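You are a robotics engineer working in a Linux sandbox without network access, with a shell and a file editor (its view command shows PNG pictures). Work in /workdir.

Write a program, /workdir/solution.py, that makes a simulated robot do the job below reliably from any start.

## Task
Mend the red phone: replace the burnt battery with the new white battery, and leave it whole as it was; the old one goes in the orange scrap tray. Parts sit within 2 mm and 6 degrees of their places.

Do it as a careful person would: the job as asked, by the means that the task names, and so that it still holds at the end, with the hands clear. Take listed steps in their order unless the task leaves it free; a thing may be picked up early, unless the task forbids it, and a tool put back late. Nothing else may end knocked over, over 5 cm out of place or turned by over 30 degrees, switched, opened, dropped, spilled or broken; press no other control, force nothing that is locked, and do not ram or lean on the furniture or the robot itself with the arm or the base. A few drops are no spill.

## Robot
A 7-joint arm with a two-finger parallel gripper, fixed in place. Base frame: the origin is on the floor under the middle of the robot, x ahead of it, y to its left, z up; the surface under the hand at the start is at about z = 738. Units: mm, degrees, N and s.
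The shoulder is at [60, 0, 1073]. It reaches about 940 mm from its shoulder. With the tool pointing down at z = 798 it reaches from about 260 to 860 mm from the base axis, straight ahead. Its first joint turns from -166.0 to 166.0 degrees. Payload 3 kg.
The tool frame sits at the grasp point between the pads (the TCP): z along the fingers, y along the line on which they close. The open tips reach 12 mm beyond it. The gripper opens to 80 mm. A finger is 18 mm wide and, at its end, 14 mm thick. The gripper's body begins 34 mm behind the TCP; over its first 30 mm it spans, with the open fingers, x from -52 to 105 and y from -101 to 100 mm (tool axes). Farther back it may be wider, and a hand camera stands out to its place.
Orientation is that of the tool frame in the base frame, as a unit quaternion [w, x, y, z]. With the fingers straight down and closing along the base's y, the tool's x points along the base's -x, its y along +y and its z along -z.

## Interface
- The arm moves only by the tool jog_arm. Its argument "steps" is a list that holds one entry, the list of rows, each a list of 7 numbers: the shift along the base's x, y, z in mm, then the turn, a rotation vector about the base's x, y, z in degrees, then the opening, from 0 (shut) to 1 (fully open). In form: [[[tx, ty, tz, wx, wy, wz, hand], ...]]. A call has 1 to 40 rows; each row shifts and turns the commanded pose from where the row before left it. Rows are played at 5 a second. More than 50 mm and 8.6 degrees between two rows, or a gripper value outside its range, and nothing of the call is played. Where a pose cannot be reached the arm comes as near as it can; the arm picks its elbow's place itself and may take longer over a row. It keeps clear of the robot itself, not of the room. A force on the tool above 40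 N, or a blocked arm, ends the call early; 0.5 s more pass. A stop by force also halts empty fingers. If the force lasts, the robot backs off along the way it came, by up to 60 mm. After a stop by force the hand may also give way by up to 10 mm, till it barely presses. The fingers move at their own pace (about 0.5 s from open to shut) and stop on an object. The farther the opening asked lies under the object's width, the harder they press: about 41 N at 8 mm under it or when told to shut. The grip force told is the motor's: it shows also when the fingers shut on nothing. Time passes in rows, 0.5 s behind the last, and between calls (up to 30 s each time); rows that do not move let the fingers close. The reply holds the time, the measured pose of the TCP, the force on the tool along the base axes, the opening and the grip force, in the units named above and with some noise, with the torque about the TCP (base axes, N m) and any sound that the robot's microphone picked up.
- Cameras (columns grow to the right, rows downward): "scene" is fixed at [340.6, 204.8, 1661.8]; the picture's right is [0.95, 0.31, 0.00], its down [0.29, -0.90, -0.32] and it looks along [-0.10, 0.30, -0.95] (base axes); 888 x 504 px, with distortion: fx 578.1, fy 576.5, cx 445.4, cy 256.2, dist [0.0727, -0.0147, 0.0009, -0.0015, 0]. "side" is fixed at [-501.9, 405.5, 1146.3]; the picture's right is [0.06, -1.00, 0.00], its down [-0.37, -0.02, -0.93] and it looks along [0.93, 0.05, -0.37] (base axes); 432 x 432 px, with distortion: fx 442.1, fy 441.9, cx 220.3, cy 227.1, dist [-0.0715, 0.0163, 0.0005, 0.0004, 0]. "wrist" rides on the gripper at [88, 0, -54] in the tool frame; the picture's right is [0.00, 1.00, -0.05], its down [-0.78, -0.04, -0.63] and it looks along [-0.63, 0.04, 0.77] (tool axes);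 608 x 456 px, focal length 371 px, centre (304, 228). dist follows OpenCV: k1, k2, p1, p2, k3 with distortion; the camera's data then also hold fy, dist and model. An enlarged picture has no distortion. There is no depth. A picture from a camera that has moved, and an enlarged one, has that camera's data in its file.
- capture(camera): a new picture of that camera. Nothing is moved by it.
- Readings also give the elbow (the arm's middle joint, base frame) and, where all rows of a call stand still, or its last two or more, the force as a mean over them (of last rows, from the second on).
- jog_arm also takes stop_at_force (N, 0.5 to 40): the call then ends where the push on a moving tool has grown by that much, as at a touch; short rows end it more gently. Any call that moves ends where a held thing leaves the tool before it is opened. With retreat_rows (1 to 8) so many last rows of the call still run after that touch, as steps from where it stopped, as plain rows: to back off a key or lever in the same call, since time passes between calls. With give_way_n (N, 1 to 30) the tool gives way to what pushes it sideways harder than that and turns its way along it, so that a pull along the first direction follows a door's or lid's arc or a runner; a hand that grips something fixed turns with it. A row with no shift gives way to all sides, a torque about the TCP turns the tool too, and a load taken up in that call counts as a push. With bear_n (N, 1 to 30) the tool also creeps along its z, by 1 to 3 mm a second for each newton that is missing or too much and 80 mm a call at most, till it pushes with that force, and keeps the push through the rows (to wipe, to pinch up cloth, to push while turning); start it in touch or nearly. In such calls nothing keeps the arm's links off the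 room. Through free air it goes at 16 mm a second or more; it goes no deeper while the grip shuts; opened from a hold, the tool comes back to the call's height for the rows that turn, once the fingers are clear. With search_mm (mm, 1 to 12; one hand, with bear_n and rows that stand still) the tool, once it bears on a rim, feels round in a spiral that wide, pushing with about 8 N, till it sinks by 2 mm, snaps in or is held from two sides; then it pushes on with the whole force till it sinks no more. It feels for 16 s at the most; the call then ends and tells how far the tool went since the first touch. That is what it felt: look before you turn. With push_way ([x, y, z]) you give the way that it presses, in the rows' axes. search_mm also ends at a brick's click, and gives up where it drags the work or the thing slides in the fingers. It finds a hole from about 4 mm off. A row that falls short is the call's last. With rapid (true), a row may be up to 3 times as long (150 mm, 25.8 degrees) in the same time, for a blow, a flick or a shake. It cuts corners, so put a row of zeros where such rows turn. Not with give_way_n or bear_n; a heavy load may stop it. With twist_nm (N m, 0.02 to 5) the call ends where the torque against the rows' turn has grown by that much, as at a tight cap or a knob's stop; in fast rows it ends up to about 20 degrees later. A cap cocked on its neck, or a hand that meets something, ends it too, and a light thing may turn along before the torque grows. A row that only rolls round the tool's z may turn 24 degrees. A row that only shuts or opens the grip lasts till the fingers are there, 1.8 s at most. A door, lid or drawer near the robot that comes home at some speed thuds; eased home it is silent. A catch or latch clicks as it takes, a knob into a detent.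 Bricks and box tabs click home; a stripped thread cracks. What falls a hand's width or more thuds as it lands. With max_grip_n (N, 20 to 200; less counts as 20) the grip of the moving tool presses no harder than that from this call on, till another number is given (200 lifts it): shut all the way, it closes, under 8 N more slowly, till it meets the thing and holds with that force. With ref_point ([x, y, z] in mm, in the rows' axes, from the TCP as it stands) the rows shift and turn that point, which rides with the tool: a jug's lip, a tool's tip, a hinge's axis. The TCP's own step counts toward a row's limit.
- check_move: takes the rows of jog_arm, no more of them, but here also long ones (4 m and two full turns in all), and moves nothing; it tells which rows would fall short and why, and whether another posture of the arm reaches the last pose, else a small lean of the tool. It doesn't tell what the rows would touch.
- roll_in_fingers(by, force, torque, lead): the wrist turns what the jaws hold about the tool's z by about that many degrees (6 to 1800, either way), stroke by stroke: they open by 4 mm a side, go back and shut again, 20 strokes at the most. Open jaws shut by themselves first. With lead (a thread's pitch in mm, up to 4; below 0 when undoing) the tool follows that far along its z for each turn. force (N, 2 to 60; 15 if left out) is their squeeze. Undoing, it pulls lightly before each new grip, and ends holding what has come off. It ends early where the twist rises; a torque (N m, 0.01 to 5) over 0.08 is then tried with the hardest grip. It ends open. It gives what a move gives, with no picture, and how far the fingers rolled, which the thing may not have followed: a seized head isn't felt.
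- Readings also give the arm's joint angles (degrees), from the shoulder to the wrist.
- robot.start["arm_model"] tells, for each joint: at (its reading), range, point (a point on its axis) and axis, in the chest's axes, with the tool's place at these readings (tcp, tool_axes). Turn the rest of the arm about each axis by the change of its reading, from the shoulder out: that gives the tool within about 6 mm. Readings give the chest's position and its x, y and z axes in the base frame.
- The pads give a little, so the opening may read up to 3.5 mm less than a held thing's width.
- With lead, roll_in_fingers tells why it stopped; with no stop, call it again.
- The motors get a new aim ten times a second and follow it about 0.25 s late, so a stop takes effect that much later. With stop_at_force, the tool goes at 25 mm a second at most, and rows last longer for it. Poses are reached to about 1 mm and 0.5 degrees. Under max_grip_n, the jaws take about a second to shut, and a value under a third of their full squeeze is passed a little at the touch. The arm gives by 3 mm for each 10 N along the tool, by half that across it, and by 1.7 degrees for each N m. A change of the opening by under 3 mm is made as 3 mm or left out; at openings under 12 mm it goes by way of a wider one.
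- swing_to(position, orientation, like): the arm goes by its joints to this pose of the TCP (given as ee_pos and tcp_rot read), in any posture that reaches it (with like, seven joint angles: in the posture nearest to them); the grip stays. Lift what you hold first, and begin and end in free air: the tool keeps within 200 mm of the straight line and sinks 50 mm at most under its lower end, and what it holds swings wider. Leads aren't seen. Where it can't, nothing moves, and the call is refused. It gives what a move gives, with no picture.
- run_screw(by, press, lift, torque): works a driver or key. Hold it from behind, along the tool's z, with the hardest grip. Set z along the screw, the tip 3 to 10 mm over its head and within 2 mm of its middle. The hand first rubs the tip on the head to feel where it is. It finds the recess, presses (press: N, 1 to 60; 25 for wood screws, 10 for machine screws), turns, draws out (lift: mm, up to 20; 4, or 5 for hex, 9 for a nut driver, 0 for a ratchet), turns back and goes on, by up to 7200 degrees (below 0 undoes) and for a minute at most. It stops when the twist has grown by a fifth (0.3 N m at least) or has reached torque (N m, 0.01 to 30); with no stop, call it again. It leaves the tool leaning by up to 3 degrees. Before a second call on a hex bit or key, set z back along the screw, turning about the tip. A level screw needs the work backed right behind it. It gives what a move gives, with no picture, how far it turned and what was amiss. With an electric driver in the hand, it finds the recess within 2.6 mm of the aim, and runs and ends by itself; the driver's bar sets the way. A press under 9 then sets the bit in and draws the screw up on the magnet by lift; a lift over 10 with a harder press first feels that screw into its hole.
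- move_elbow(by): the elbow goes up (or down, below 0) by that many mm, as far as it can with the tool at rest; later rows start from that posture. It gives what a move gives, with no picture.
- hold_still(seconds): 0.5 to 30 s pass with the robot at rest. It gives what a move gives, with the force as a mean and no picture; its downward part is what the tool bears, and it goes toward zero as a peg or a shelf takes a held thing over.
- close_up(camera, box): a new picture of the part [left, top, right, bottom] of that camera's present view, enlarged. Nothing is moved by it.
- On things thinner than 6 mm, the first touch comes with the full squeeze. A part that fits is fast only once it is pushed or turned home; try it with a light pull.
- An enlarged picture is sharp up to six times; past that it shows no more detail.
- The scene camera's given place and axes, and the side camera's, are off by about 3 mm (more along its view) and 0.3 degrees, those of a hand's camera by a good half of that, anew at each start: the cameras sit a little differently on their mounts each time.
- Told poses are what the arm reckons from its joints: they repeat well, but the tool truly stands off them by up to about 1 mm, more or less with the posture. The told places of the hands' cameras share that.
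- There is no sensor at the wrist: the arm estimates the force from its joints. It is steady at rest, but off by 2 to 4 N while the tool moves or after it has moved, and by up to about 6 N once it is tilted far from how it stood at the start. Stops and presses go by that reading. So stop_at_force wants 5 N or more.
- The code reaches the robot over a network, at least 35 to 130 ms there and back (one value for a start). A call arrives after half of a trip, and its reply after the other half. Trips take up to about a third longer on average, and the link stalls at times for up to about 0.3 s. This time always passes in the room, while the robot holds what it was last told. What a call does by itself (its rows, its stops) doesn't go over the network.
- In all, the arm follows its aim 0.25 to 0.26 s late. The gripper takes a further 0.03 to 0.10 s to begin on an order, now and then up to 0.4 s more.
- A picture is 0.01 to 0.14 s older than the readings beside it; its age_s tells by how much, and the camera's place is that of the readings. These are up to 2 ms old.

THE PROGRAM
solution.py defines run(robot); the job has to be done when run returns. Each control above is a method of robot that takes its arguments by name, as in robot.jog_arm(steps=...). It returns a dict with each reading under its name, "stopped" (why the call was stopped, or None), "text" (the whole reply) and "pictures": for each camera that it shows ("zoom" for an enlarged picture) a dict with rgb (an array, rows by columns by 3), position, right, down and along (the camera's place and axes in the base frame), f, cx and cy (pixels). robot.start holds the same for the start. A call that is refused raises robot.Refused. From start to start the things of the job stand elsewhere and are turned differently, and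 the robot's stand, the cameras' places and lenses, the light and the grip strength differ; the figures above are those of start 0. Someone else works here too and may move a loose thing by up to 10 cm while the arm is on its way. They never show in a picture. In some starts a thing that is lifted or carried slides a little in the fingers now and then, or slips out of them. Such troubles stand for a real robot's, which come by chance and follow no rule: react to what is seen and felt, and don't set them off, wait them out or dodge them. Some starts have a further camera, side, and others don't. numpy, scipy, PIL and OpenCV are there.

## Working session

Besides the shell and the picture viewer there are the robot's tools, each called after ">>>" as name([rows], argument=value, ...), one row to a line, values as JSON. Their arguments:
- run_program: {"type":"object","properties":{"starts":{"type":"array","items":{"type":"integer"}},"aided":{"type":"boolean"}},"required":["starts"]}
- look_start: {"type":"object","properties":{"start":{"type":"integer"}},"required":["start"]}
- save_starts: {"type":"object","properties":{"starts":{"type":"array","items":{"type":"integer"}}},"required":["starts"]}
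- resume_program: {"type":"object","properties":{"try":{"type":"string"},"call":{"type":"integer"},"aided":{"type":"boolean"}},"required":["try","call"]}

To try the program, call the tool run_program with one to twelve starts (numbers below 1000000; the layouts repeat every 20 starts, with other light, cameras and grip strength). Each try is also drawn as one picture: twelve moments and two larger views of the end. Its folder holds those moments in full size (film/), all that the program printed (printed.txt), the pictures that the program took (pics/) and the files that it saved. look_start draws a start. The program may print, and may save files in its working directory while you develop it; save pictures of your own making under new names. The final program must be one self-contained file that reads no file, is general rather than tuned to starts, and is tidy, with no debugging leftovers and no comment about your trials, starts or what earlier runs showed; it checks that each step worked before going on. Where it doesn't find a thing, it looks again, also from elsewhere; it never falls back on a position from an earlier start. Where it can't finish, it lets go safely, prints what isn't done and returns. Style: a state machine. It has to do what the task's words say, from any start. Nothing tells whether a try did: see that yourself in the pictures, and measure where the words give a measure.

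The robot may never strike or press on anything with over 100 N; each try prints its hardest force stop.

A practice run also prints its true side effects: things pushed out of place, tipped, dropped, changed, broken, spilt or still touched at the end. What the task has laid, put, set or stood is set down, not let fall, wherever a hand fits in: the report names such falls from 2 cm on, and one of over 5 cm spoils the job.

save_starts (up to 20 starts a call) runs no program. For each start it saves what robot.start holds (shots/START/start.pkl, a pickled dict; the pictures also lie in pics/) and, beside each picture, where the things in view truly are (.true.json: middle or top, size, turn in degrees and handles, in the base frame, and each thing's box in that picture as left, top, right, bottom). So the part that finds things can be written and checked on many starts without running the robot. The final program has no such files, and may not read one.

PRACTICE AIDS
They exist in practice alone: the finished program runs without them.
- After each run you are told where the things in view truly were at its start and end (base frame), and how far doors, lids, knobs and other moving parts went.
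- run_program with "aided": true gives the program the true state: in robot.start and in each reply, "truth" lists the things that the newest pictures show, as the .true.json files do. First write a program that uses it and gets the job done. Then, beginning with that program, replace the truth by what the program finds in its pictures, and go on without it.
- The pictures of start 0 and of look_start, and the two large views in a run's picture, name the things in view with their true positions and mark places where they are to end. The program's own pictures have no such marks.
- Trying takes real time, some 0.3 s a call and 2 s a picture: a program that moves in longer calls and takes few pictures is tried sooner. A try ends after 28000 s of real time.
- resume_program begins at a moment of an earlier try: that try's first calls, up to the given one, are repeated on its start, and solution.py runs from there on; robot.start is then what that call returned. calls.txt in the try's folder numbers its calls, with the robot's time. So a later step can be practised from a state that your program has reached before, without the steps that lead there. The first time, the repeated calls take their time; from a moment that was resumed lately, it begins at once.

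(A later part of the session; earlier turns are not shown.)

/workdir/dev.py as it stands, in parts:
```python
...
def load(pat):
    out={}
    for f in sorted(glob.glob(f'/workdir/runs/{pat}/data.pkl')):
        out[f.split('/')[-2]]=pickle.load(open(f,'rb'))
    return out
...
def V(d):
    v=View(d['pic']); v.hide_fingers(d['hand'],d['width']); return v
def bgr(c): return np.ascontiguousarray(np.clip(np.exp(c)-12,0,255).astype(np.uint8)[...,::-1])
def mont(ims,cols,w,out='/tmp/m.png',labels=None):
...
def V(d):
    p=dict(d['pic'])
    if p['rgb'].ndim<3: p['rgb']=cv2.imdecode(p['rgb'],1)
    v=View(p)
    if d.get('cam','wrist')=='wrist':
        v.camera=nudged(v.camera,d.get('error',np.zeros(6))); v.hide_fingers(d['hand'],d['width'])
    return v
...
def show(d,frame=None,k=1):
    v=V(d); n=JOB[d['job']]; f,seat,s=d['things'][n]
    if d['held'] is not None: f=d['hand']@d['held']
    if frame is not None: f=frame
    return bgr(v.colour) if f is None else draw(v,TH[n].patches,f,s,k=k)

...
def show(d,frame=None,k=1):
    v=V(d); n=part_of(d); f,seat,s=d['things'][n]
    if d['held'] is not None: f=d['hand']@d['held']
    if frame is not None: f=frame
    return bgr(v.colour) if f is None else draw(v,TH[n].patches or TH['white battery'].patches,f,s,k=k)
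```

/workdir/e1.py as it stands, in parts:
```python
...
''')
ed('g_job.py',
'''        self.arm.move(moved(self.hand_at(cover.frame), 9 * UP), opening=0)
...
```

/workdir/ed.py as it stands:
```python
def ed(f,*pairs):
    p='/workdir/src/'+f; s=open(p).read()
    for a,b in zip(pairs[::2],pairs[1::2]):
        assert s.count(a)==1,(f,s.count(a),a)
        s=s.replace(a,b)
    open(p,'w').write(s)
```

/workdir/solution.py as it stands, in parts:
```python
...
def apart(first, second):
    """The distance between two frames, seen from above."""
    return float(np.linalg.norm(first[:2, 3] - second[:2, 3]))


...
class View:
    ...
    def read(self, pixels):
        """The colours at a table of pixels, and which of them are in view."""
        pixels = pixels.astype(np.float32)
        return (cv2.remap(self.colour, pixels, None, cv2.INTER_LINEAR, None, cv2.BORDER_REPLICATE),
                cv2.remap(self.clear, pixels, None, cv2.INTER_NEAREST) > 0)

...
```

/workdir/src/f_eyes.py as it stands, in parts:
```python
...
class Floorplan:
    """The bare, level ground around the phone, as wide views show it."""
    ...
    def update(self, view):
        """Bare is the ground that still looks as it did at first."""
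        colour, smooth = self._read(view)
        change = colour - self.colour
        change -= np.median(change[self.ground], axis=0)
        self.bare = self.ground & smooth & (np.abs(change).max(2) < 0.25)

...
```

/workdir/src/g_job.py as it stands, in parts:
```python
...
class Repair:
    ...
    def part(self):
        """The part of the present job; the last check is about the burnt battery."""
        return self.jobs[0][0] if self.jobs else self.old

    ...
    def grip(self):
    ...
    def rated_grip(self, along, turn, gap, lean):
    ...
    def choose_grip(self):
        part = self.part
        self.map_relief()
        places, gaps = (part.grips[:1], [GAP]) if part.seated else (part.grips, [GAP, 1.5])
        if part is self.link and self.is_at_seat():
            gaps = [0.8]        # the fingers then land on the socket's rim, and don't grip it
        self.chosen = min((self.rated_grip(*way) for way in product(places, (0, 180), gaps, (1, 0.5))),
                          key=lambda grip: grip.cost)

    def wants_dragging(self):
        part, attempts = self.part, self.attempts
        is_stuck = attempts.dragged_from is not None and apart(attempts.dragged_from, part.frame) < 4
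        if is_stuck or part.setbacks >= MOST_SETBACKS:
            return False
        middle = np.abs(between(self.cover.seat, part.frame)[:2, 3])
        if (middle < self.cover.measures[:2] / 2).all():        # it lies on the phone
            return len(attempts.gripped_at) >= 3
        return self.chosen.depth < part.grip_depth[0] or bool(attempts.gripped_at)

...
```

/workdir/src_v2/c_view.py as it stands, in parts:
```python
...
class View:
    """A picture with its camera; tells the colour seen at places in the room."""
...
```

```bash
cd /workdir && cat src/e_things.py src/f_eyes.py src/z_debug.py; cat res.sh sh.sh lg.sh dev.py
```

```text
# ------------------------------------------------------------------ things

@dataclass(eq=False)
class Thing:
    """A thing of the job: its shape and looks, and what is known of its whereabouts."""
    name: str
    size: tuple
    patches: list
    in_phone: tuple = (0, 0, 0)     # its top's middle, from that of the back cover
    grips: tuple = (0,)             # where along it the fingers may take it, the best first
    grip_depth: tuple = (0, 0)      # how far below its top the tips reach: least and wanted
    snaps: bool = True
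    ends_alike: bool = False
    scale: float = 1.0
    frame: np.ndarray = None        # where it was last seen or put
    seat: np.ndarray = None         # where it belongs in the phone
    seated: bool = False
    lost: bool = True
    setbacks: int = 0

    @property
    def measures(self):
        return self.scale * np.array(self.size)

    def box(self, margin=0.0):
        length, width, thickness = self.measures
        return corners(np.array([-length / 2, -width / 2, -thickness]) - margin,
                       np.array([length / 2, width / 2, 0]) + margin)

    def _scores(self, view, around, half, step, slack, turns):
        """For each turn and each point of the grid, how well the patches show there."""
        patches = [patch for patch in self.patches if patch.bold]
        radius = max(np.hypot(*np.add(patch.half, np.abs(patch.middle))) for patch in patches)
        margin = int((self.scale * radius + slack) / step) + 2
        rows, columns, _ = grid(half, step).shape
        colour, seen = view.plan(around, (np.array([columns, rows]) / 2 + margin) * step, step)
        colour = cv2.GaussianBlur(colour, None, max(0.7, 0.3 * slack / step))
        cues = [np.where(seen, colour @ patch.cue, np.nan).astype(np.float32) for patch in patches]

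        def shifted(cue, point):
            left, top = np.round(point[:2] / step).astype(int) + margin
            return cue[top:top + rows, left:left + columns]

        scores = []
        for turn in turns:
            sides = []
            for patch, cue in zip(patches, cues):
                points, normals = (apply(pose(yaw=turn), each) for each in patch.outline(4))
                inward = min(slack, 0.7 * min(patch.half))
                contrast = np.array([shifted(cue, self.scale * point - inward * normal)
                                     - shifted(cue, self.scale * point + slack * normal)
                                     for point, normal in zip(points, normals)])
                contrast = np.nan_to_num(np.clip(contrast, -0.5, 1), nan=UNSEEN)
                sides.extend(contrast.reshape(4, 4, rows, columns).mean(1))
            scores.append(0.75 * np.mean(sides, 0) + 0.25 * np.min(sides, 0))
        return np.array(scores)

    def spot(self, view, around, half, step, slack, turns):
        """The four best rough matches in the x-y plane of a frame, the best first."""
        scores = self._scores(view, around, half, step, slack, turns)
        blur = (0.8, slack / step, slack / step)
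        ranking = scores + ndimage.gaussian_filter(scores, blur, mode="nearest")
        points, found = grid(half, step), []
        for _ in range(4):
            turn, *cell = best = np.unravel_index(ranking.argmax(), ranking.shape)
            point = points[tuple(cell)]
            found.append(Match(float(scores[best]), around @ pose(point, turns[turn])))
            ranking[:, np.linalg.norm(points - point, axis=2) < 30] = -np.inf
        return found

    def fit(self, views, frame, play, reaches, scale_play=0.0, camera_play=(0,) * 6):
        """Fits the patches' borders to the views; each play tells how far a guess may be off."""
        plays = np.concatenate([play, [scale_play], camera_play])
        free = plays > 0

        def unpack(values):
            change = np.zeros(len(plays))
            change[free] = values * plays[free]
            return nudged(frame, change[:6]), self.scale + change[6], change[7:]

        def misses(values, borders):
            now, scale, error = unpack(values)
            return np.concatenate([
                ((view.project(apply(now, scale * points), nudged(view.camera, error)) - pixels)
                 * across).sum(1) for view, (points, pixels, across, _) in borders])

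        def residuals(values, borders, spread):
            miss = misses(values, borders)
            softened = 2 * spread * np.sign(miss) * np.sqrt(np.log1p((miss / spread) ** 2))
            return np.append(softened, values)

        solution = np.zeros(free.sum())
        for reach in reaches:
            guess, scale, error = unpack(solution)
            traced = [(view, patch.trace(view, nudged(view.camera, error), guess, scale, reach))
                      for view in views for patch in self.patches]
            solution = least_squares(residuals, solution, args=(traced, 0.7 * reach), max_nfev=30).x
        in_view = sum(border[3] for _, border in traced)
        agreeing = np.exp(-(misses(solution, traced) / 1.5) ** 2).sum()
        return Match(agreeing / max(in_view, 20), *unpack(solution))

    def sight(self, views):
        """The best exact match near the last known frame, lying level or leaning."""
        turns = range(-90, 90, 5) if self.ends_alike else range(0, 360, 5)
        best = Match(0.0)
        for (pitch, roll), lift in product(LEANS, (0, -6, 6, -12, 12, 20)):
            plane = pose(place(self.frame) + lift * UP, yaw_of(self.frame), pitch, roll)
            rough = self.spot(views[0], plane, (39, 39), 1.5, 3, turns)[0]
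            if rough.score > 0.55:
                best = max(best, self.fit(views, rough.frame, (5, 5, 6, 6, 6, 5), (5, 2.5, 1.5)))
            if best.score > 0.8:
                break
        return best


class Scorched(Thing):
    """A thing without clear borders, known by the pattern that its top once showed."""
    first_sight = None      # a view and the thing's frame in it

    @property
    def inside(self):
        return self.measures[:2] / 2 - 3

    def _scores(self, view, around, half, step, slack, turns):
        first_view, first_frame = self.first_sight
        pattern, _ = first_view.slopes(first_frame, self.inside, step)
        full_strength = np.square(pattern).sum()
        points, scores = grid(half, step), []
        for turn in turns:
            turned = apply(pose(yaw=-turn), points)[..., :2]
            extent = np.abs(turned).max((0, 1)) + self.inside + step
            slopes, _ = view.slopes(around @ pose(yaw=turn), extent, step)
            likeness = cv2.matchTemplate(slopes, pattern, cv2.TM_CCOEFF_NORMED)
            strength = cv2.matchTemplate(slopes, pattern, cv2.TM_CCOEFF) / full_strength
            cells = turned / step + np.array(likeness.shape[::-1]) // 2
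            scores.append(cv2.remap(np.minimum(likeness, 3 * strength),
                                    cells.astype(np.float32), None, cv2.INTER_LINEAR))
        return np.array(scores)

    def spot(self, view, around, half, step, slack, turns):
        found = super().spot(view, around, half, step, slack, turns)
        return sorted((self.fit([view], rough.frame, (3, 3, 0, 0, 0, 4)) for rough in found),
                      reverse=True)

    def fit(self, views, frame, play, reaches=()):
        first_view, first_frame = self.first_sight
        pattern, known = first_view.slopes(first_frame, self.inside, 1.2)
        masks = [known & view.slopes(frame, self.inside, 1.2)[1] for view in views]
        if min(mask.mean() for mask in masks) < 0.4:
            return Match(0.0, frame)

        def likeness(values):
            now, total = nudged(frame, values * play), 0.0
            for view, mask in zip(views, masks):
                first, second = pattern[mask], view.slopes(now, self.inside, 1.2)[0][mask]
                norms = np.linalg.norm(first) * np.linalg.norm(second)
                total += float((first * second).sum() / (norms + 1e-6))
            return total / len(views)

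        best = minimize(lambda values: values @ values - 400 * likeness(values), np.zeros(6),
                        method="Powell", options={"xtol": 0.02, "ftol": 1e-4}).x
        return Match(max(likeness(best), 0) ** 2, nudged(frame, best * play))


def make_things():
    """The measures are those of a phone 122 mm long; the true scale is measured."""
    cover = Thing("red back cover", (122, 56.2, 10.6), [
        Patch(RED / 0.3, (61, 28.15), 8, wall=10.6),
        Patch(-RED / 0.3, (6.1, 6.1), 6.1, (-48.6, 13.3)),                  # the lens ring
    ], grips=(0, 35, -35), grip_depth=(5, 8.5))
    inner = Thing("black inner cover", (112, 47.6, 7.4), [
        Patch(-LIGHT / 0.25, (56, 23.8), 6, wall=7.4),
        Patch(WARM / 0.4, (20.1, 20.1), 20.1, (5.7, 0)),                    # the coil
        Patch(-WARM / 0.4, (8, 8), 8, (5.7, 0)),
    ], (0, 0, -1.4), grips=(0, 32, -32), grip_depth=(3.5, 6))
    link = Thing("orange ribbon link", (85.6, 13.4, 3.1), [
        Patch(WARM / 0.5, (36.1, 5.8), 1.5),
        Patch(-WARM / 0.4, (2.9, 5.7), 1, (-39, 0), bold=False),            # the plugs
        Patch(-WARM / 0.4, (2.9, 5.7), 1, (39, 0), bold=False),
    ], (3, 0, -3.2), grips=(39, -39), grip_depth=(1.3, 6), ends_alike=True)
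    new = Thing("white battery", (55.4, 40.1, 5), [
        Patch(BLUE / 0.3, (24.3, 20.05), 2, (3.4, 0)),
        Patch(WARM / 0.5, (3.4, 20.05), 1.5, (-24.3, 0)),                   # the contact band
        Patch(LIGHT / 0.3, (27.7, 20.05), 2, wall=5, bold=False),
    ], (3, 0, -4.7), grips=(0, 18, -18), grip_depth=(2.5, 4.2), snaps=False)
    old = Scorched("burnt battery", new.size, [], new.in_phone, new.grips, new.grip_depth, False)
    tray = Thing("orange scrap tray", (124, 124, 28), [
        Patch(WARM / 0.35, (62, 62), 14, wall=28),
    ])
    return cover, inner, link, old, new, tray


# -------------------------------------------------------------------- eyes

class Eyes:
    """Takes pictures; knows how the hand camera sits and how far its data are off."""

    def __init__(self, robot, arm):
        self.robot, self.arm = robot, arm
        self.mount = between(arm.hand, View(robot.start["pictures"]["wrist"]).camera)
        self.error = np.zeros(6)

    def look(self, camera="wrist"):
        view = View(self.arm.note(self.robot.capture(camera=camera))["pictures"][camera])
        if camera == "wrist":
            view.camera = nudged(view.camera, self.error)
            view.hide_fingers(self.arm.hand, self.arm.width)
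        return view

    def look_down_on(self, frame):
        """A wide view of the frame's surroundings, with its y running down the picture."""
        camera = frame @ pose(yaw=180, roll=168) @ pose((0, 0, -420))
        self.arm.opening = FULL_OPEN
        self.arm.travel(camera @ np.linalg.inv(self.mount))
        return self.look()


class Floorplan:
    """The bare, level ground around the phone, as wide views show it."""
    HALF, STEP = (330, 240), 1.5

    def __init__(self, view, bench):
        self.bench = bench
        self.points = grid(self.HALF, self.STEP)
        x, y = self.points[..., 0], self.points[..., 1]
        self.colour, smooth = self._read(view)
        regions, _ = ndimage.label(smooth)
        large = [regions == label for label, count in enumerate(np.bincount(regions.ravel()))
                 if label and count * self.STEP ** 2 > 8000]
        by_holder, nothing = (np.abs(x) < 50) & (np.abs(y) < 80), np.zeros_like(smooth)
        table = sum((region for region in large if region[by_holder].any()), nothing)
        if not table.any():
            raise Trouble("no bare table is seen around the phone")
        green = self.colour @ GREEN - np.median(self.colour[table] @ GREEN)
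        self.mat = sum((region for region in large if np.median(green[region]) > 0.15
                        and np.median(self.colour[region] @ (0, 1, -1)) > 0), nothing)
        self.ground = table | self.mat
        self.bare = self.ground.copy()
        with_lines = self.ground | ndimage.binary_closing(self.ground, iterations=4)
        self.levels = np.select([table, with_lines], [0.0, MAT], CLUTTER)
        self.back = y[table & (np.abs(x) < 50)].max()       # beyond this, things may stand tall

    def _read(self, view):
        colour, seen = view.plan(self.bench, self.HALF, self.STEP)
        colour = cv2.GaussianBlur(colour, None, 1.2)
        slope = np.hypot(cv2.Sobel(colour, -1, 1, 0), cv2.Sobel(colour, -1, 0, 1)).max(2) / 8
        smooth = seen & (slope < max(0.02, 3 * np.median(slope[seen])))
        return colour, ndimage.binary_opening(smooth, iterations=2)

    def update(self, view):
        """Bare is the ground that still looks as it did at first."""
        colour, smooth = self._read(view)
        change = colour - self.colour
        change -= np.median(change[self.ground], axis=0)
        self.bare = self.ground & smooth & (np.abs(change).max(2) < 0.25)

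    def block(self, frame):
        middle = place(between(self.bench, frame))
        self.bare &= np.linalg.norm((self.points - middle)[..., :2], axis=2) > 45

    def overhang(self, hand):
        """How far the hand's body reaches beyond the free table, toward the back."""
        body = apply(between(self.bench, hand), corners(*HAND_BODY))
        return max(body[:, 1].max() - self.back, 0.0)

    def parking_place(self, part, arm, held):
        """Where to lay the held part, so that it lies flat and the fingers fit beside it."""
        room = (self.STEP * ndimage.distance_transform_edt(self.bare)).astype(np.float32)
        x, y, _ = np.moveaxis(apply(between(arm.shoulder, self.bench), self.points), -1, 0)
        bearing, stretch = np.degrees(np.arctan2(y, x)), np.hypot(x, y) + abs(held[0, 3])
        x, y, _ = np.moveaxis(self.points, -1, 0)
        barred = (stretch > REACH - 30) | (y + abs(held[0, 3]) + HAND_RADIUS > self.back)
        length, width, thickness = part.measures
        nearby, fingers = grid((75, 75), self.STEP), (FINGER[0] / 2, width / 2 + GAP + FINGER[1])
        best_cost, best = np.inf, None
        for turn in range(0, 360, 15):
            hand = pose(yaw=turn) @ np.linalg.inv(held)
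            on_part = np.abs(apply(pose(yaw=-turn), nearby))[..., :2] <= (length / 2, width / 2)
            on_fingers = np.abs(apply(np.linalg.inv(hand), nearby))[..., :2] <= fingers
            footprint = (on_part.all(2) | on_fingers.all(2)).astype(np.uint8)
            margin = cv2.erode(room, footprint, borderValue=0)
            twist = wrap(bearing - yaw_of(self.bench @ hand) - WRIST_MIDDLE)
            askew = np.abs(wrap(2 * (turn - np.degrees(np.arctan2(y, x))))) / 2
            cost = (0.5 * np.hypot(x, y) + 0.2 * np.maximum(y, 0) + 0.3 * askew
                    + 0.2 * np.abs(twist - arm.wrist_twist(arm.aim))
                    + 0.8 * np.maximum(np.abs(twist) - 110, 0)
                    - 90 * self.mat - 6 * np.minimum(margin, 6))
            cost[barred | (margin <= 0) | (np.abs(twist) > 150)] = np.inf
            cell = np.unravel_index(cost.argmin(), cost.shape)
            if cost[cell] < best_cost:
                top = self.points[cell] + UP * (thickness + MAT * self.mat[cell])
                best_cost, best = cost[cell], self.bench @ pose(top, turn)
        if best is None:
            raise Trouble("there is no free place for it")
        return best


class Relief:
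    """How high things stand: the floor plan's levels, and blocks given by top and half size."""
    BODY = filling(*HAND_BODY, 8)

    def __init__(self, floorplan, blocks):
        self.plan = floorplan
        self.heights = floorplan.bench[2, 3] + floorplan.levels
        for top, half in blocks:
            points = apply(between(level(top), floorplan.bench), floorplan.points)
            inside = (np.abs(points[..., :2]) <= half).all(2)
            self.heights[inside] = np.maximum(self.heights[inside], top[2, 3])

    def under(self, points):
        cells = (apply(np.linalg.inv(self.plan.bench), points)[..., :2] + self.plan.HALF)
        cells = np.moveaxis(cells[..., ::-1], -1, 0) / self.plan.STEP
        return ndimage.map_coordinates(self.heights, cells, order=0, mode="nearest")

    def room_under(self, points):
        return float((points[:, 2] - self.under(points)).min())

    def kept_clear(self, hand, margin=8.0):
        """The hand's pose, leaning no more than leaves its body clear of everything."""
        yaw, pitch, roll = angles(hand)
        for share in np.linspace(1, 0, 11):
            result = pose(place(hand), yaw, share * pitch, share * roll)
            if self.room_under(apply(result, self.BODY)) > margin:
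                break
        return result

    def way_out(self, part):
        """The shift that draws a part to free ground, downhill and against no step."""
        length, width, thickness = part.measures
        sole = apply(part.frame, filling((-length / 2, -width / 2, -thickness),
                                         (length / 2, width / 2, -thickness), 3))
        needed = np.array([length / 2 + 4, width / 2 + 2 * GAP + FINGER[1], 0])
        around = apply(level(part.frame), filling(-needed, needed, 3))
        start = np.maximum(sole[:, 2], self.under(sole))

        def cost(shift):
            passed = self.under(sole + np.linspace(0, 1, 9)[:, None, None] * shift).max(0)
            there = self.under(around + shift) - self.plan.bench[2, 3]
            distance = np.linalg.norm(shift)
            return (5 * np.maximum(passed - start - 1, 0).mean()
                    + there.std() + np.maximum(there - MAT, 0).mean()
                    + 0.03 * self.plan.overhang(moved(level(part.frame), shift))
                    + 0.025 * distance - 4 * (part.frame[:3, 2] @ shift) / distance)

        return min((apply(pose(yaw=way), (distance, 0, 0))
                    for way in range(0, 360, 15) for distance in range(20, 70, 8)), key=cost)


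# ---- practice only
import builtins, pickle, traceback, time, zlib
DROPS=1.0
RESUME=None
MOST_SETBACKS=8
def run(robot):
    np.set_printoptions(precision=1, suppress=True, linewidth=200)
    log=open('log.txt','w'); D=[]; T={}; G=globals()
    def L(*a): print(*a,file=log,flush=True)
    S=RESUME and pickle.load(open(RESUME,'rb')); START=S['start'] if S else robot.start
    G['print']=lambda *a,**k: builtins.print(*a,**{'file':log,**k})
    R=Repair(type('S',(),dict(start=START))); st=['']; quiet=[0]; job=[0]
    def keep(n):
        names={id(getattr(R,k)):k for k in 'cover inner link old new tray'.split()}
        th={k:{a:b for a,b in vars(getattr(R,k)).items() if a in('scale','frame','seat','seated','lost')} for k in names.values()}
        fs=R.old.first_sight
        pickle.dump(dict(start=START,th=th,fs=fs and (vars(fs[0]),fs[1]),jobs=[(names[id(p)],s.__name__) for p,s in R.jobs],bench=R.bench,held=R.held,error=R.eyes.error,aim=R.arm.aim,opening=R.arm.opening,first=first[0]),open(f'state{n}.pkl','wb'))
    first=[None]; fi=Floorplan.__init__
    def fi_(s,view,bench): first[0]=vars(view); fi(s,view,bench)
    Floorplan.__init__=fi_
    def mk(d): v=View.__new__(View); vars(v).update(d); return v
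    if RESUME:
        for k,d in S['th'].items(): vars(getattr(R,k)).update(d)
        if S['fs']: R.old.first_sight=(mk(S['fs'][0]),S['fs'][1])
        R.jobs=[(getattr(R,p),getattr(R,s)) for p,s in S['jobs']]; R.bench,R.held,R.eyes.error=R.bench_under(R.cover.seat),S['held'],S['error']
        R.arm.reading=robot.start; R.arm.aim=R.arm.hand; R.arm.opening=S['opening']; R.floorplan=Floorplan(mk(S['first']),R.bench)
    rng=np.random.default_rng(zlib.crc32(str(robot.start['ee_pos']).encode()))
    def rel(f):
        if f is None: return 'None'
        r=f if R.cover.seat is None else between(R.cover.seat,f)
        return f'{place(r)}{angles(r)}'
    def truth(n):
        t=T.get(n)
        return '' if not t else 'T'+rel(pose(t['centre'][:2]+[t['foot_top_z'][1]],t['yaw']))+f" tilt {t['tilt']}"
    class Rob:
        start=START; Refused=robot.Refused; n=0
        def done(s,r,tag=''):
            s.n+=1; R.arm.reading=r; j=r['joint angles']
            L('  ',s.n,r['time'],tag,rel(R.arm.hand),'F',np.array(r['force']),'w',r['gripper_width'],r['grip_force'],'J%.0f,%.0f,%.0f'%(j[1],j[2],j[6]),r.get('heard') or '',(r['stopped'] or '').replace('the force on the tool changed by as much as was asked','touch')[:50], 'SHORT '+r['text'][r['text'].find('out of reach'):][:300] if 'out of reach' in r['text'] else '')
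            return r
        def jog_arm(s,**k): return s.done(robot.jog_arm(**k))
        def swing_to(s,**k):
            try: return s.done(robot.swing_to(**k),'SWING')
            except robot.Refused as e: L('REFUSED',e,k); raise
        def move_elbow(s,**k): return s.done(robot.move_elbow(**k),'ELBOW')
        def capture(s,camera):
            r=robot.capture(camera=camera); s.n+=1; T.clear()
            for t in r.get('truth',[]): T[t['name']]=t
            p=dict(r['pictures'][camera]); p['rgb']=cv2.imencode('.png',p['rgb'])[1]
            D.append(dict(n=s.n,state=st[0],job=max(0,8-len(R.jobs)),part=R.part.name,cam=camera,pic=p,hand=R.arm.hand,width=R.arm.width,truth=dict(T),error=R.eyes.error,held=R.held,bench=R.bench,
                          things={t.name:(t.frame,t.seat,t.scale) for t in (R.cover,R.inner,R.link,R.old,R.new,R.tray)}))
            L('  ',s.n,'PIC',len(D)-1,truth(R.part.name),list(r) if s.n==1 else '')
            return r
        def __getattr__(s,k): return getattr(robot,k)
    R.robot=R.arm.robot=R.eyes.robot=Rob()
    def logged(cls,name,fmt):
        f=cls.__dict__[name]
        def w(self,*a,**k):
            quiet[0]+=1; t=time.process_time()
            try: r=f(self,*a,**k)
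            finally: quiet[0]-=1
            if not quiet[0]: L('   '+name,fmt(self,r),'%.1fs'%(time.process_time()-t))
            return r
        setattr(cls,name,w)
    mf=lambda s,r:'%s %.2f %s s %.3f'%(s.name.split()[-1],r.score,rel(r.frame),r.scale)
    logged(Thing,'fit',mf); logged(Scorched,'fit',mf); logged(Thing,'sight',mf)
    logged(Thing,'spot',lambda s,r:'%s %s %s'%(s.name.split()[-1],[round(m.score,2) for m in r[:2]],rel(r[0].frame)))
    logged(Repair,'check_hold',lambda s,r:'%s%s %s'%(place(s.held),angles(s.held),r[1]))
    logged(Repair,'lay',lambda s,r:'%s %s'%(s.part.name,r and round(r,1)))
    def wrapstate(n):
        m=getattr(Repair,n)
        def w(self):
            st[0]=n; L(n,self.part.name)
            try: return m(self)
            except Trouble as t: 
                L('TROUBLE',t)
                if 'DROP' in str(t) or 'left the tool' in str(t): keep(R.robot.n); L('KEPT',R.robot.n)
                raise
        w.__name__=n; setattr(Repair,n,w)
    for n in 'find_phone measure_phone begin_job search locate feel_seat drag grip lift park scrap check_tray insert press inspect recover give_up finish'.split(): wrapstate(n)
    co=R.carry_over; dropped=set(); mv=R.arm.move
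    def co_(frame):
        key=(R.part.name,len([1 for p,s in R.jobs if s!=R.park]))
        if key not in dropped:
            dropped.add(key)
            if rng.random()<DROPS:
                goals=[R.arm.aim]; rs=R.arm.rise; R.arm.move=goals.append; R.arm.rise=lambda z:0; co(frame); R.arm.move=mv; R.arm.rise=rs
                line=[(k,g) for k in range(len(goals)-1) for g in R.arm._line(goals[k],goals[k+1],5)]
                f=rng.random(); L('DROP',R.part.name,round(f,2)); k,g=line[int(f*len(line))]
                for e in goals[1:k+1]+[g]: mv(e)
                R.arm.set_fingers(R.arm.width+8); R.arm.rise(R.arm.height+15); R.arm.set_fingers(0); raise Trouble('TEST DROP')
        return co(frame)
    logged(Relief,'way_out',lambda s,r:str(R.cover.seat[:3,:3].T@r))
    logged(Repair,'wants_dragging',lambda s,r:'%s %s open %.1f slant %.1f depth %.1f cost %.0f'%(r,rel(s.chosen.hand),s.chosen.opening,s.chosen.slant,s.chosen.depth,s.chosen.cost))
    R.carry_over=co_
    R.jobs=[(p,getattr(R,s.__name__)) for p,s in R.jobs]
    if RESUME:
        R.find_phone=R.recover; R.jobs=R.jobs[:1]; R.finish=lambda: L('RESUMED JOB DONE'); dropped=type('A',(),dict(__contains__=lambda s,k:True))()
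    try: R.run()
    except Exception: traceback.print_exc(); L(traceback.format_exc())
    builtins.print('left',len(R.jobs))
    pickle.dump(D,open('data.pkl','wb'))
#!/bin/bash
# res.sh 036_start118 123 -> builds solution.py for resume_program
cd /workdir; cat src/*.py | sed "s#^RESUME=None#RESUME='/workdir/runs/$1/state$2.pkl'#" > solution.py; python3 -m py_compile solution.py
#!/bin/bash
# sh.sh RUNDIR : short log (states, pictures, sights)
grep -v "^   [0-9]* [0-9.]*  \[\|spot\|fit \|begin_job\|recover\|^[a-z ]*, [a-z_]*: " /workdir/runs/$1/log.txt | tr -s ' ' | sed 's/ 0\. 0\. \?\]/]/; s/ [0-9.]*s$//' | cut -c1-130
#!/bin/bash
# lg.sh run from to : compact log lines
sed -E 's/\[ +/[/g; s/ +\]/]/g; s/ +/ /g; s/stopped in row ([0-9]+): /S\1 /; s/-0\.([] ])/0\1/g; s/([0-9])\.([] ])/\1\2/g' runs/$1*/log.txt | cut -c1-${4:-125} | awk -v a=$2 -v b=$3 'NR>=a&&NR<=b'
import pickle,glob,sys,time
exec(''.join(open(f).read() for f in sorted(glob.glob('/workdir/src/[a-y]*.py'))))
np.set_printoptions(precision=1,suppress=True,linewidth=200)
def load(pat):
    out={}
    for f in sorted(glob.glob(f'/workdir/runs/{pat}/data.pkl')):
        out[f.split('/')[-2]]=pickle.load(open(f,'rb'))
    return out
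def TP(t): return pose(t['centre'][:2]+[t['foot_top_z'][1]],t['yaw'])
def V(d):
    v=View(d['pic']); v.hide_fingers(d['hand'],d['width']); return v
def bgr(c): return np.ascontiguousarray(np.clip(np.exp(c)-12,0,255).astype(np.uint8)[...,::-1])
def mont(ims,cols,w,out='/tmp/m.png',labels=None):
    L=[]
    for k,i in enumerate(ims):
        s=w/i.shape[1]; i=cv2.resize(i,(w,int(i.shape[0]*s)),interpolation=cv2.INTER_AREA if s<1 else cv2.INTER_CUBIC)
        if labels: cv2.putText(i,str(labels[k]),(3,14),0,.45,(0,255,255),1)
        L.append(i)
    h=max(i.shape[0] for i in L); L=[cv2.copyMakeBorder(i,0,h-i.shape[0],0,0,0) for i in L]
    while len(L)%cols: L.append(L[0]*0)
    cv2.imwrite(out,np.vstack([np.hstack(L[k:k+cols]) for k in range(0,len(L),cols)]))
def draw(v,patches,frame,scale,err=np.zeros(6),img=None,k=1,col=(0,255,255)):
    i=cv2.resize(bgr(v.colour),None,fx=k,fy=k,interpolation=cv2.INTER_CUBIC) if img is None else img
    cam=nudged(v.camera,err)
    for p in patches:
        pts,_=p.seen_outline(8,frame,scale,place(cam))
        for x,y in (v.project(apply(frame,scale*pts),cam)+.5)*k-.5: cv2.circle(i,(int(round(x)),int(round(y))),1,col,-1)
    return i
def ruler(c,half,k=8,d=10):
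    i=bgr(c); cx,cy=i.shape[1]//2,i.shape[0]//2
    for x in range(-(half[0]//d)*d,half[0]+1,d): cv2.line(i,(cx+k*x,0),(cx+k*x,12),(0,255,255)); cv2.putText(i,str(x),(cx-8+k*x,25),0,.4,(0,255,255))
    for x in range(-(half[1]//d)*d,half[1]+1,d): cv2.line(i,(0,cy+k*x),(12,cy+k*x),(0,255,255)); cv2.putText(i,str(x),(14,cy+4+k*x),0,.4,(0,255,255))
    return i
def sides(v,patches,frame,scale,reach=1.2):
    """mean outward miss in mm per side (+x,+y,-x,-y) of each patch"""
    out=[]
    for p in patches:
        pts,pix,ac,_=trace(v,v.camera,p,frame,scale,reach)
        P,N=p.seen_outline(12,frame,scale,place(v.camera))
        m=np.full(48,np.nan)
        for q,x,a in zip(pts,pix,ac):
            k=np.argmin(np.linalg.norm(P-q,axis=1)); u=v.project(apply(frame,scale*q))
            m[k]=((x-u)@a)/((v.project(apply(frame,scale*q+N[k]))-u)@a)
        out+=[np.nanmedian(r) if np.isfinite(r).any() else np.nan for r in m.reshape(4,12)]
    return np.array(out)
import json
def PV(path):
    j=json.load(open(path[:-4]+'.json')); j['rgb']=cv2.imread(path)[...,::-1]
    return View({k:(np.array(x) if isinstance(x,list) else x) for k,x in j.items()})
def V(d):
    p=dict(d['pic'])
    if p['rgb'].ndim<3: p['rgb']=cv2.imdecode(p['rgb'],1)
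    v=View(p)
    if d.get('cam','wrist')=='wrist':
        v.camera=nudged(v.camera,d.get('error',np.zeros(6))); v.hide_fingers(d['hand'],d['width'])
    return v
TH={t.name:t for t in make_things()}
JOB=['red back cover','black inner cover','orange ribbon link','burnt battery','white battery','orange ribbon link','black inner cover','red back cover']
def show(d,frame=None,k=1):
    v=V(d); n=JOB[d['job']]; f,seat,s=d['things'][n]
    if d['held'] is not None: f=d['hand']@d['held']
    if frame is not None: f=frame
    return bgr(v.colour) if f is None else draw(v,TH[n].patches,f,s,k=k)

def part_of(d): return d.get('part') or JOB[d['job']]
def thing(D,d):
    n=part_of(d); t=TH[n]; t.frame,t.seat,t.scale=d['things'][n]
    if n=='burnt battery':
        e=[e for e in D if part_of(e)==n and e['state']=='locate'][0]; t.first_sight=(V(e),e['things'][n][0])
    return t
def show(d,frame=None,k=1):
    v=V(d); n=part_of(d); f,seat,s=d['things'][n]
    if d['held'] is not None: f=d['hand']@d['held']
    if frame is not None: f=frame
    return bgr(v.colour) if f is None else draw(v,TH[n].patches or TH['white battery'].patches,f,s,k=k)
```

```bash
cd /workdir && cat ed.py && python3 - <<'E'
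exec(open('ed.py').read())
ed('g_job.py','''        self.chosen = min((self.rated_grip(*way) for way in product(places, (0, 180), gaps, (1, 0.5))),
                          key=lambda grip: grip.cost)
''','''        grips = [self.rated_grip(*way) for way in product(places, (0, 180), gaps, (1, 0.5))]
        self.chosen = min(grips, key=lambda grip: grip.cost)
''','''        part, attempts = self.part, self.attempts
        is_stuck = attempts.dragged_from is not None and apart(attempts.dragged_from, part.frame) < 4
''','''        part, attempts, before = self.part, self.attempts, self.attempts.dragged_from
        is_stuck = before is not None and apart(before, part.frame) < 4
''')
ed('z_debug.py','DROPS=1.0','DROPS=0.0','MOST_SETBACKS=8\n','')
E
cat src/*.py > solution.py; python3 -m py_compile solution.py; awk 'length>100{print FILENAME": "FNR}' src/[a-y]*.py
```

```text
def ed(f,*pairs):
    p='/workdir/src/'+f; s=open(p).read()
    for a,b in zip(pairs[::2],pairs[1::2]):
        assert s.count(a)==1,(f,s.count(a),a)
        s=s.replace(a,b)
    open(p,'w').write(s)
```

>>> run_program(starts=[124,125,126,127,128,129,130,131,132,133,134,135], aided=true)

```text
start 124: the program ran to its end; ended at 519 s after 311 calls; force stops 0; side effects: none; picture: runs/038_start124/film.png
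truly, at the start (base frame, mm): white battery middle [77.0, 614.0, 757.0], turned -55.0 degrees; red back cover middle [291.0, 556.0, 772.0], turned -43.0 degrees; scrap top [371.0, 373.0, 748.0], turned -53.0 degrees; green parts mat middle [123.0, 651.0, 749.0], turned -54.0 degrees; camera module middle [-25.0, 775.0, 759.0], turned -50.0 degrees; orange scrap tray middle [371.0, 373.0, 760.0], turned -53.0 degrees; gold aerial block middle [48.0, 804.0, 757.0], turned -50.0 degrees
truly, at the end (base frame, mm): white battery middle [293.0, 554.0, 771.0], turned -43.0 degrees; red back cover middle [291.0, 556.0, 772.0], turned -44.0 degrees; burnt battery middle [365.0, 374.0, 750.0], turned -8.0 degrees; scrap top [370.0, 372.0, 748.0], turned -53.0 degrees; orange scrap tray middle [370.0, 372.0, 760.0], turned -53.0 degrees; green parts mat middle [123.0, 651.0, 749.0], turned -54.0 degrees; leaflet middle [465.0, 780.0, 874.0], turned -43.0 degrees
left 0

start 125: the program ran to its end; ended at 518 s after 299 calls; force stops 0; side effects: none; picture: runs/038_start125/film.png
truly, at the start (base frame, mm): white battery middle [100.0, 650.0, 757.0], turned -26.0 degrees; red back cover middle [307.0, 580.0, 773.0], turned -44.0 degrees; scrap top [463.0, 475.0, 747.0], turned -22.0 degrees
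truly, at the end (base frame, mm): white battery middle [309.0, 578.0, 771.0], turned -44.0 degrees; red back cover middle [307.0, 580.0, 773.0], turned -44.0 degrees; burnt battery middle [463.0, 479.0, 750.0], turned -67.0 degrees; scrap top [463.0, 475.0, 747.0], turned -22.0 degrees; green parts mat middle [138.0, 699.0, 749.0], turned -36.0 degrees; orange scrap tray middle [463.0, 475.0, 758.0], turned -22.0 degrees; leaflet middle [552.0, 779.0, 874.0], turned -37.0 degrees
left 0

start 126: the program ran to its end; ended at 469 s after 266 calls; force stops 0; side effects: none; picture: runs/038_start126/film.png
truly, at the start (base frame, mm): white battery middle [166.0, 556.0, 751.0], turned 160.0 degrees; red back cover middle [327.0, 487.0, 766.0], turned -49.0 degrees; scrap top [361.0, 312.0, 741.0], turned -12.0 degrees; orange scrap tray middle [361.0, 312.0, 752.0], turned -12.0 degrees
truly, at the end (base frame, mm): white battery middle [329.0, 485.0, 764.0], turned -49.0 degrees; red back cover middle [327.0, 487.0, 766.0], turned -48.0 degrees; burnt battery middle [358.0, 314.0, 744.0], turned -56.0 degrees; scrap top [361.0, 312.0, 741.0], turned -12.0 degrees; orange scrap tray middle [361.0, 312.0, 752.0], turned -12.0 degrees; green parts mat middle [201.0, 605.0, 743.0], turned -33.0 degrees; leaflet middle [492.0, 710.0, 862.0], turned -45.0 degrees
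left 0

start 127: the program ran to its end; ended at 448 s after 267 calls; force stops 0; side effects: none; picture: runs/038_start127/film.png
truly, at the start (base frame, mm): white battery middle [129.0, 590.0, 747.0], turned -65.0 degrees; red back cover middle [323.0, 462.0, 763.0], turned -47.0 degrees; scrap top [387.0, 272.0, 738.0], turned -50.0 degrees; orange scrap tray middle [387.0, 272.0, 750.0], turned -50.0 degrees
truly, at the end (base frame, mm): white battery middle [325.0, 460.0, 762.0], turned -47.0 degrees; red back cover middle [323.0, 462.0, 763.0], turned -47.0 degrees; burnt battery middle [381.0, 273.0, 741.0], turned -5.0 degrees; scrap top [387.0, 272.0, 738.0], turned -50.0 degrees; orange scrap tray middle [387.0, 272.0, 750.0], turned -50.0 degrees; green parts mat middle [175.0, 635.0, 739.0], turned -48.0 degrees; leaflet middle [569.0, 636.0, 866.0], turned -44.0 degrees
left 0

start 128: the program ran to its end; ended at 475 s after 266 calls; force stops 0; side effects: none; picture: runs/038_start128/film.png
truly, at the start (base frame, mm): white battery middle [109.0, 723.0, 749.0], turned 119.0 degrees; red back cover middle [330.0, 628.0, 764.0], turned -45.0 degrees; scrap top [375.0, 415.0, 740.0], turned -42.0 degrees; orange scrap tray middle [375.0, 415.0, 752.0], turned -42.0 degrees
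truly, at the end (base frame, mm): white battery middle [332.0, 627.0, 763.0], turned -45.0 degrees; red back cover middle [330.0, 628.0, 764.0], turned -45.0 degrees; burnt battery middle [377.0, 422.0, 742.0], turned -87.0 degrees; scrap top [375.0, 415.0, 740.0], turned -42.0 degrees; orange scrap tray middle [375.0, 415.0, 752.0], turned -42.0 degrees; green parts mat middle [168.0, 760.0, 741.0], turned -57.0 degrees; leaflet middle [520.0, 857.0, 859.0], turned -41.0 degrees
left 0

start 129: the program ran to its end; ended at 468 s after 277 calls; force stops 0; side effects: none; picture: runs/038_start129/film.png
truly, at the start (base frame, mm): white battery middle [132.0, 714.0, 751.0], turned 125.0 degrees; red back cover middle [296.0, 638.0, 768.0], turned -44.0 degrees; scrap top [434.0, 524.0, 742.0], turned -37.0 degrees
truly, at the end (base frame, mm): white battery middle [298.0, 636.0, 766.0], turned -44.0 degrees; red back cover middle [296.0, 638.0, 768.0], turned -44.0 degrees; burnt battery middle [435.0, 530.0, 744.0], turned -81.0 degrees; scrap top [434.0, 524.0, 742.0], turned -37.0 degrees; green parts mat middle [169.0, 768.0, 743.0], turned -31.0 degrees; orange scrap tray middle [434.0, 524.0, 753.0], turned -37.0 degrees; leaflet middle [500.0, 824.0, 869.0], turned -43.0 degrees
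left 0

start 130: the program ran to its end; ended at 535 s after 312 calls; force stops 0; side effects: none; picture: runs/038_start130/film.png
truly, at the start (base frame, mm): white battery middle [116.0, 532.0, 750.0], turned 117.0 degrees; red back cover middle [292.0, 443.0, 767.0], turned -52.0 degrees; scrap top [397.0, 318.0, 741.0], turned -62.0 degrees; orange scrap tray middle [397.0, 318.0, 751.0], turned -62.0 degrees
truly, at the end (base frame, mm): white battery middle [294.0, 441.0, 765.0], turned -52.0 degrees; red back cover middle [292.0, 443.0, 767.0], turned -51.0 degrees; burnt battery middle [386.0, 337.0, 743.0], turned -69.0 degrees; scrap top [397.0, 318.0, 741.0], turned -61.0 degrees; green parts mat middle [162.0, 569.0, 742.0], turned -53.0 degrees; orange scrap tray middle [397.0, 318.0, 751.0], turned -61.0 degrees; leaflet middle [496.0, 654.0, 861.0], turned -52.0 degrees
left 0

start 131: the program ran to its end; ended at 589 s after 327 calls; force stops 0; side effects: none; picture: runs/038_start131/film.png
truly, at the start (base frame, mm): white battery middle [86.0, 682.0, 750.0], turned 120.0 degrees; red back cover middle [310.0, 549.0, 765.0], turned -51.0 degrees; scrap top [424.0, 415.0, 741.0], turned -66.0 degrees; orange scrap tray middle [424.0, 415.0, 751.0], turned -66.0 degrees
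truly, at the end (base frame, mm): white battery middle [311.0, 547.0, 764.0], turned -51.0 degrees; red back cover middle [310.0, 549.0, 765.0], turned -51.0 degrees; burnt battery middle [422.0, 415.0, 743.0], turned -21.0 degrees; scrap top [424.0, 415.0, 741.0], turned -66.0 degrees; orange scrap tray middle [424.0, 415.0, 751.0], turned -66.0 degrees; green parts mat middle [135.0, 727.0, 742.0], turned -46.0 degrees; leaflet middle [541.0, 733.0, 867.0], turned -43.0 degrees
left 0

start 132: the program ran to its end; ended at 523 s after 271 calls; force stops 0; side effects: none; picture: runs/038_start132/film.png
truly, at the start (base frame, mm): white battery middle [386.0, 460.0, 746.0], turned 109.0 degrees; red back cover middle [490.0, 305.0, 762.0], turned -85.0 degrees; scrap top [447.0, 108.0, 737.0], turned -64.0 degrees; orange scrap tray middle [447.0, 108.0, 748.0], turned -64.0 degrees; leaflet middle [788.0, 335.0, 858.0], turned -100.0 degrees; green parts mat middle [441.0, 471.0, 739.0], turned -82.0 degrees
truly, at the end (base frame, mm): white battery middle [414.0, 411.0, 740.0], turned 62.0 degrees; orange ribbon link middle [435.0, 464.0, 739.0], turned -68.0 degrees; black inner cover middle [376.0, 320.0, 737.0], turned -63.0 degrees; red back cover middle [518.0, 487.0, 742.0], turned -85.0 degrees; burnt battery middle [451.0, 110.0, 740.0], turned -109.0 degrees; green parts mat middle [445.0, 474.0, 739.0], turned -82.0 degrees; gold aerial block middle [494.0, 690.0, 747.0], turned -81.0 degrees; camera module middle [417.0, 703.0, 748.0], turned -81.0 degrees; red buzzer motor middle [346.0, 708.0, 747.0], turned -81.0 degrees; orange scrap tray middle [447.0, 108.0, 748.0], turned -64.0 degrees; narrow blue board middle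 [565.0, 720.0, 746.0], turned -81.0 degrees; blue parts mat middle [447.0, 750.0, 739.0], turned -81.0 degrees; square shield can middle [485.0, 752.0, 746.0], turned -81.0 degrees; leaflet middle [788.0, 335.0, 858.0], turned -100.0 degrees; white headphone jack middle [334.0, 785.0, 748.0], turned -81.0 degrees; orange flex link middle [402.0, 796.0, 746.0], turned -81.0 degrees
left 4

start 133: the program ran to its end; ended at 445 s after 263 calls; force stops 0; side effects: none; picture: runs/038_start133/film.png
truly, at the start (base frame, mm): white battery middle [145.0, 590.0, 754.0], turned 120.0 degrees; red back cover middle [349.0, 558.0, 771.0], turned -41.0 degrees; scrap top [418.0, 400.0, 745.0], turned -56.0 degrees; orange scrap tray middle [418.0, 400.0, 756.0], turned -56.0 degrees; green parts mat middle [178.0, 649.0, 747.0], turned -32.0 degrees
truly, at the end (base frame, mm): white battery middle [351.0, 556.0, 770.0], turned -41.0 degrees; red back cover middle [349.0, 558.0, 771.0], turned -41.0 degrees; burnt battery middle [416.0, 400.0, 748.0], turned -11.0 degrees; scrap top [418.0, 400.0, 745.0], turned -56.0 degrees; orange scrap tray middle [418.0, 400.0, 756.0], turned -56.0 degrees; green parts mat middle [178.0, 649.0, 747.0], turned -32.0 degrees; leaflet middle [583.0, 761.0, 868.0], turned -43.0 degrees
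left 0

start 134: the program ran to its end; ended at 496 s after 305 calls; force stops 0; side effects: none; picture: runs/038_start134/film.png
truly, at the start (base frame, mm): white battery middle [75.0, 598.0, 754.0], turned -38.0 degrees; red back cover middle [283.0, 528.0, 770.0], turned -45.0 degrees; scrap top [426.0, 402.0, 745.0], turned -44.0 degrees; orange scrap tray middle [426.0, 402.0, 755.0], turned -44.0 degrees
truly, at the end (base frame, mm): white battery middle [285.0, 526.0, 768.0], turned -45.0 degrees; red back cover middle [283.0, 528.0, 770.0], turned -45.0 degrees; burnt battery middle [427.0, 404.0, 747.0], turned -89.0 degrees; scrap top [426.0, 402.0, 745.0], turned -44.0 degrees; green parts mat middle [122.0, 640.0, 746.0], turned -43.0 degrees; orange scrap tray middle [426.0, 402.0, 755.0], turned -44.0 degrees; leaflet middle [480.0, 736.0, 865.0], turned -46.0 degrees
left 0

start 135: the program ran to its end; ended at 641 s after 374 calls; force stops 1, the hardest at 40 N; side effects: none; picture: runs/038_start135/film.png
truly, at the start (base frame, mm): white battery middle [54.0, 667.0, 754.0], turned -49.0 degrees; red back cover middle [291.0, 565.0, 768.0], turned -46.0 degrees; scrap top [452.0, 478.0, 745.0], turned -34.0 degrees; green parts mat middle [111.0, 703.0, 746.0], turned -59.0 degrees
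truly, at the end (base frame, mm): white battery middle [293.0, 563.0, 767.0], turned -47.0 degrees; red back cover middle [291.0, 565.0, 768.0], turned -46.0 degrees; burnt battery middle [452.0, 481.0, 747.0], turned -79.0 degrees; scrap top [452.0, 478.0, 745.0], turned -34.0 degrees; orange scrap tray middle [452.0, 478.0, 755.0], turned -34.0 degrees; green parts mat middle [111.0, 703.0, 746.0], turned -59.0 degrees; leaflet middle [536.0, 723.0, 872.0], turned -48.0 degrees
left 0
```

```bash
cd /workdir; for d in runs/038_start*; do echo "== $d"; grep -h "^[a-z ]*, [a-z_]*: \|^[a-z ]*: \|^drag" $d/log.txt | cut -c1-150| uniq -c | head -20; done
```

```text
== runs/038_start124
      1 drag orange ribbon link
      1 black inner cover, press: it stands 0.7 mm proud
== runs/038_start125
      1 orange ribbon link: it sits badly in the fingers
== runs/038_start126
== runs/038_start127
== runs/038_start128
== runs/038_start129
== runs/038_start130
      1 burnt battery, scrap: stopped in row 6: the held thing left the tool
      1 orange ribbon link, press: it stands 1.2 mm proud
      1 orange ribbon link, grip: the fingers shut to 17.4 mm
      1 orange ribbon link, grip: the fingers shut to 17.5 mm
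== runs/038_start131
      1 white battery, insert: stopped in row 17: the held thing left the tool
      1 orange ribbon link, insert: stopped in row 6: the held thing left the tool
      1 black inner cover, insert: stopped in row 5: the held thing left the tool
== runs/038_start132
      1 white battery, insert: stopped in row 11: the held thing left the tool
     13 drag white battery
      1 white battery, grip: a finger landed on something
== runs/038_start133
== runs/038_start134
      1 orange ribbon link, press: it stands 0.9 mm proud
== runs/038_start135
      1 orange ribbon link, park: stopped in row 5: the held thing left the tool
      1 black inner cover, locate: it is not where it was
      1 black inner cover, insert: stopped in row 8: the held thing left the tool
      1 black inner cover, press: stopped in row 8: the force on the tool passed its limit at 40 N (the readings are from after the stop)
```

```bash
cd /workdir && ./sh.sh 038_start132 | awk '/insert white/{p=1} p' | head -60; grep -n "drag white" runs/038_start132/log.txt | head -3
```

```text
insert white battery
TROUBLE stopped in row 11: the held thing left the tool
KEPT 140
search white battery
 144 PIC 28 T[-93.2 -51.9 -17.4][146.] tilt 12 
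locate white battery
 146 PIC 29 T[-93.2 -51.9 -17.4][146.] tilt 12 
 148 PIC 30 T[-93.2 -51.9 -17.4][146.] tilt 12 
 sight battery 0.89 [-94.3 -52.6 -21. ][145.6 -0.3 -12.4] s 0.981
 wants_dragging True [-94.3 -52.6 -21. ][-34.4 0.2 6.2] open 42.4 slant 2.1 depth 2.3 cost 392
drag white battery
 way_out [ -3.2 -35.9 0. ]
locate white battery
 155 PIC 31 T[-97.5 -78.7 -22.4][146.] tilt 6 
 157 PIC 32 T[-97.5 -78.7 -22.4][146.] tilt 6 
 sight battery 0.87 [-97.8 -78.4 -24.9][145.5 -5.3 3.3] s 0.981
 wants_dragging True [-112.3 -68.4 -23.2][145.5 -2.7 1.6] open 47.4 slant 0.6 depth -2.1 cost 895
drag white battery
 way_out [-15.3 -12.8 0. ]
locate white battery
 164 PIC 33 T[-112.6 -90.4 -25.4][146.] tilt 0 
 166 PIC 34 T[-112.6 -90.4 -25.4][146.] tilt 0 
 sight battery 0.88 [-112.8 -90.3 -25.1][145.9 -0. -0.2] s 0.981
 wants_dragging True [-112.8 -90.3 -25.1][-34.1] open 47.4 slant 0.0 depth -1.1 cost 670
drag white battery
 way_out [-3.5 19.7 0. ]
locate white battery
 173 PIC 35 T[-115.6 -79.1 -25.4][147.] tilt 0 
 175 PIC 36 T[-115.6 -79.1 -25.4][147.] tilt 0 
 sight battery 0.86 [-115.5 -79.2 -25.9][147. 0.2 0.2] s 0.981
 wants_dragging True [-115.5 -79.2 -25.9][-33.] open 47.4 slant 0.0 depth -2.0 cost 775
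drag white battery
 way_out [ 16.4 -11.5 0. ]
locate white battery
 182 PIC 37 T[-102.5 -89.3 -25.4][147.] tilt 0 
 184 PIC 38 T[-102.5 -89.3 -25.4][147.] tilt 0 
 sight battery 0.85 [-102.6 -89.1 -25.5][147. 0. -0.1] s 0.981
 wants_dragging True [-102.6 -89.1 -25.5][-33.] open 47.4 slant 0.0 depth -1.5 cost 723
drag white battery
 way_out [-8.4 18.1 0. ]
locate white battery
 191 PIC 39 T[-110.9 -71.5 -25.4][147.] tilt 0 
 193 PIC 40 T[-110.9 -71.5 -25.4][147.] tilt 0 
 sight battery 0.81 [-111.4 -71.9 -25.6][147. 0.1 0.2] s 0.981
 wants_dragging True [-111.4 -71.9 -25.6][-33.] open 47.4 slant 0.0 depth -2.5 cost 832
drag white battery
 way_out [ 8.4 -18.1 0. ]
locate white battery
 200 PIC 41 T[-104.3 -87.1 -25.4][147.] tilt 0 
 202 PIC 42 T[-104.3 -87.1 -25.4][147.] tilt 0 
 sight battery 0.87 [-104.5 -86.9 -25.3][147. -0. -0.3] s 0.981
 wants_dragging True [-104.5 -86.9 -25.3][-33.] open 47.4 slant 0.0 depth -1.3 cost 707
drag white battery
 way_out [-8.4 18.1 0. ]
locate white battery
 209 PIC 43 T[-111.8 -69.4 -25.4][147.] tilt 0 
 211 PIC 44 T[-111.8 -69.4 -25.4][147.] tilt 0 
 sight battery 0.82 [-112.6 -70. -25.5][146.9 -0. -0.1] s 0.981
 wants_dragging True [-112.6 -70. -25.5][-33.1] open 47.4 slant 0.0 depth -2.3 cost 819
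drag white battery
238:drag white battery
252:drag white battery
266:drag white battery
```

```bash
cd /workdir && cat > /tmp/a.py <<'E'
from dev import *
D=load('038_start132')['038_start132']
S=pickle.load(open('runs/038_start132/state140.pkl','rb'))
def mk(d): v=View.__new__(View); vars(v).update(d); return v
fp=Floorplan(mk(S['first']),S['bench'])
i=bgr(fp.colour); l=cv2.applyColorMap((fp.levels*24).astype(np.uint8),2)
mont([bgr(V(D[28]).colour),show(D[34]),i,l],2,640)
E
python3 -c "exec(open('/tmp/a.py').read())"
```

```text
(no output)
```

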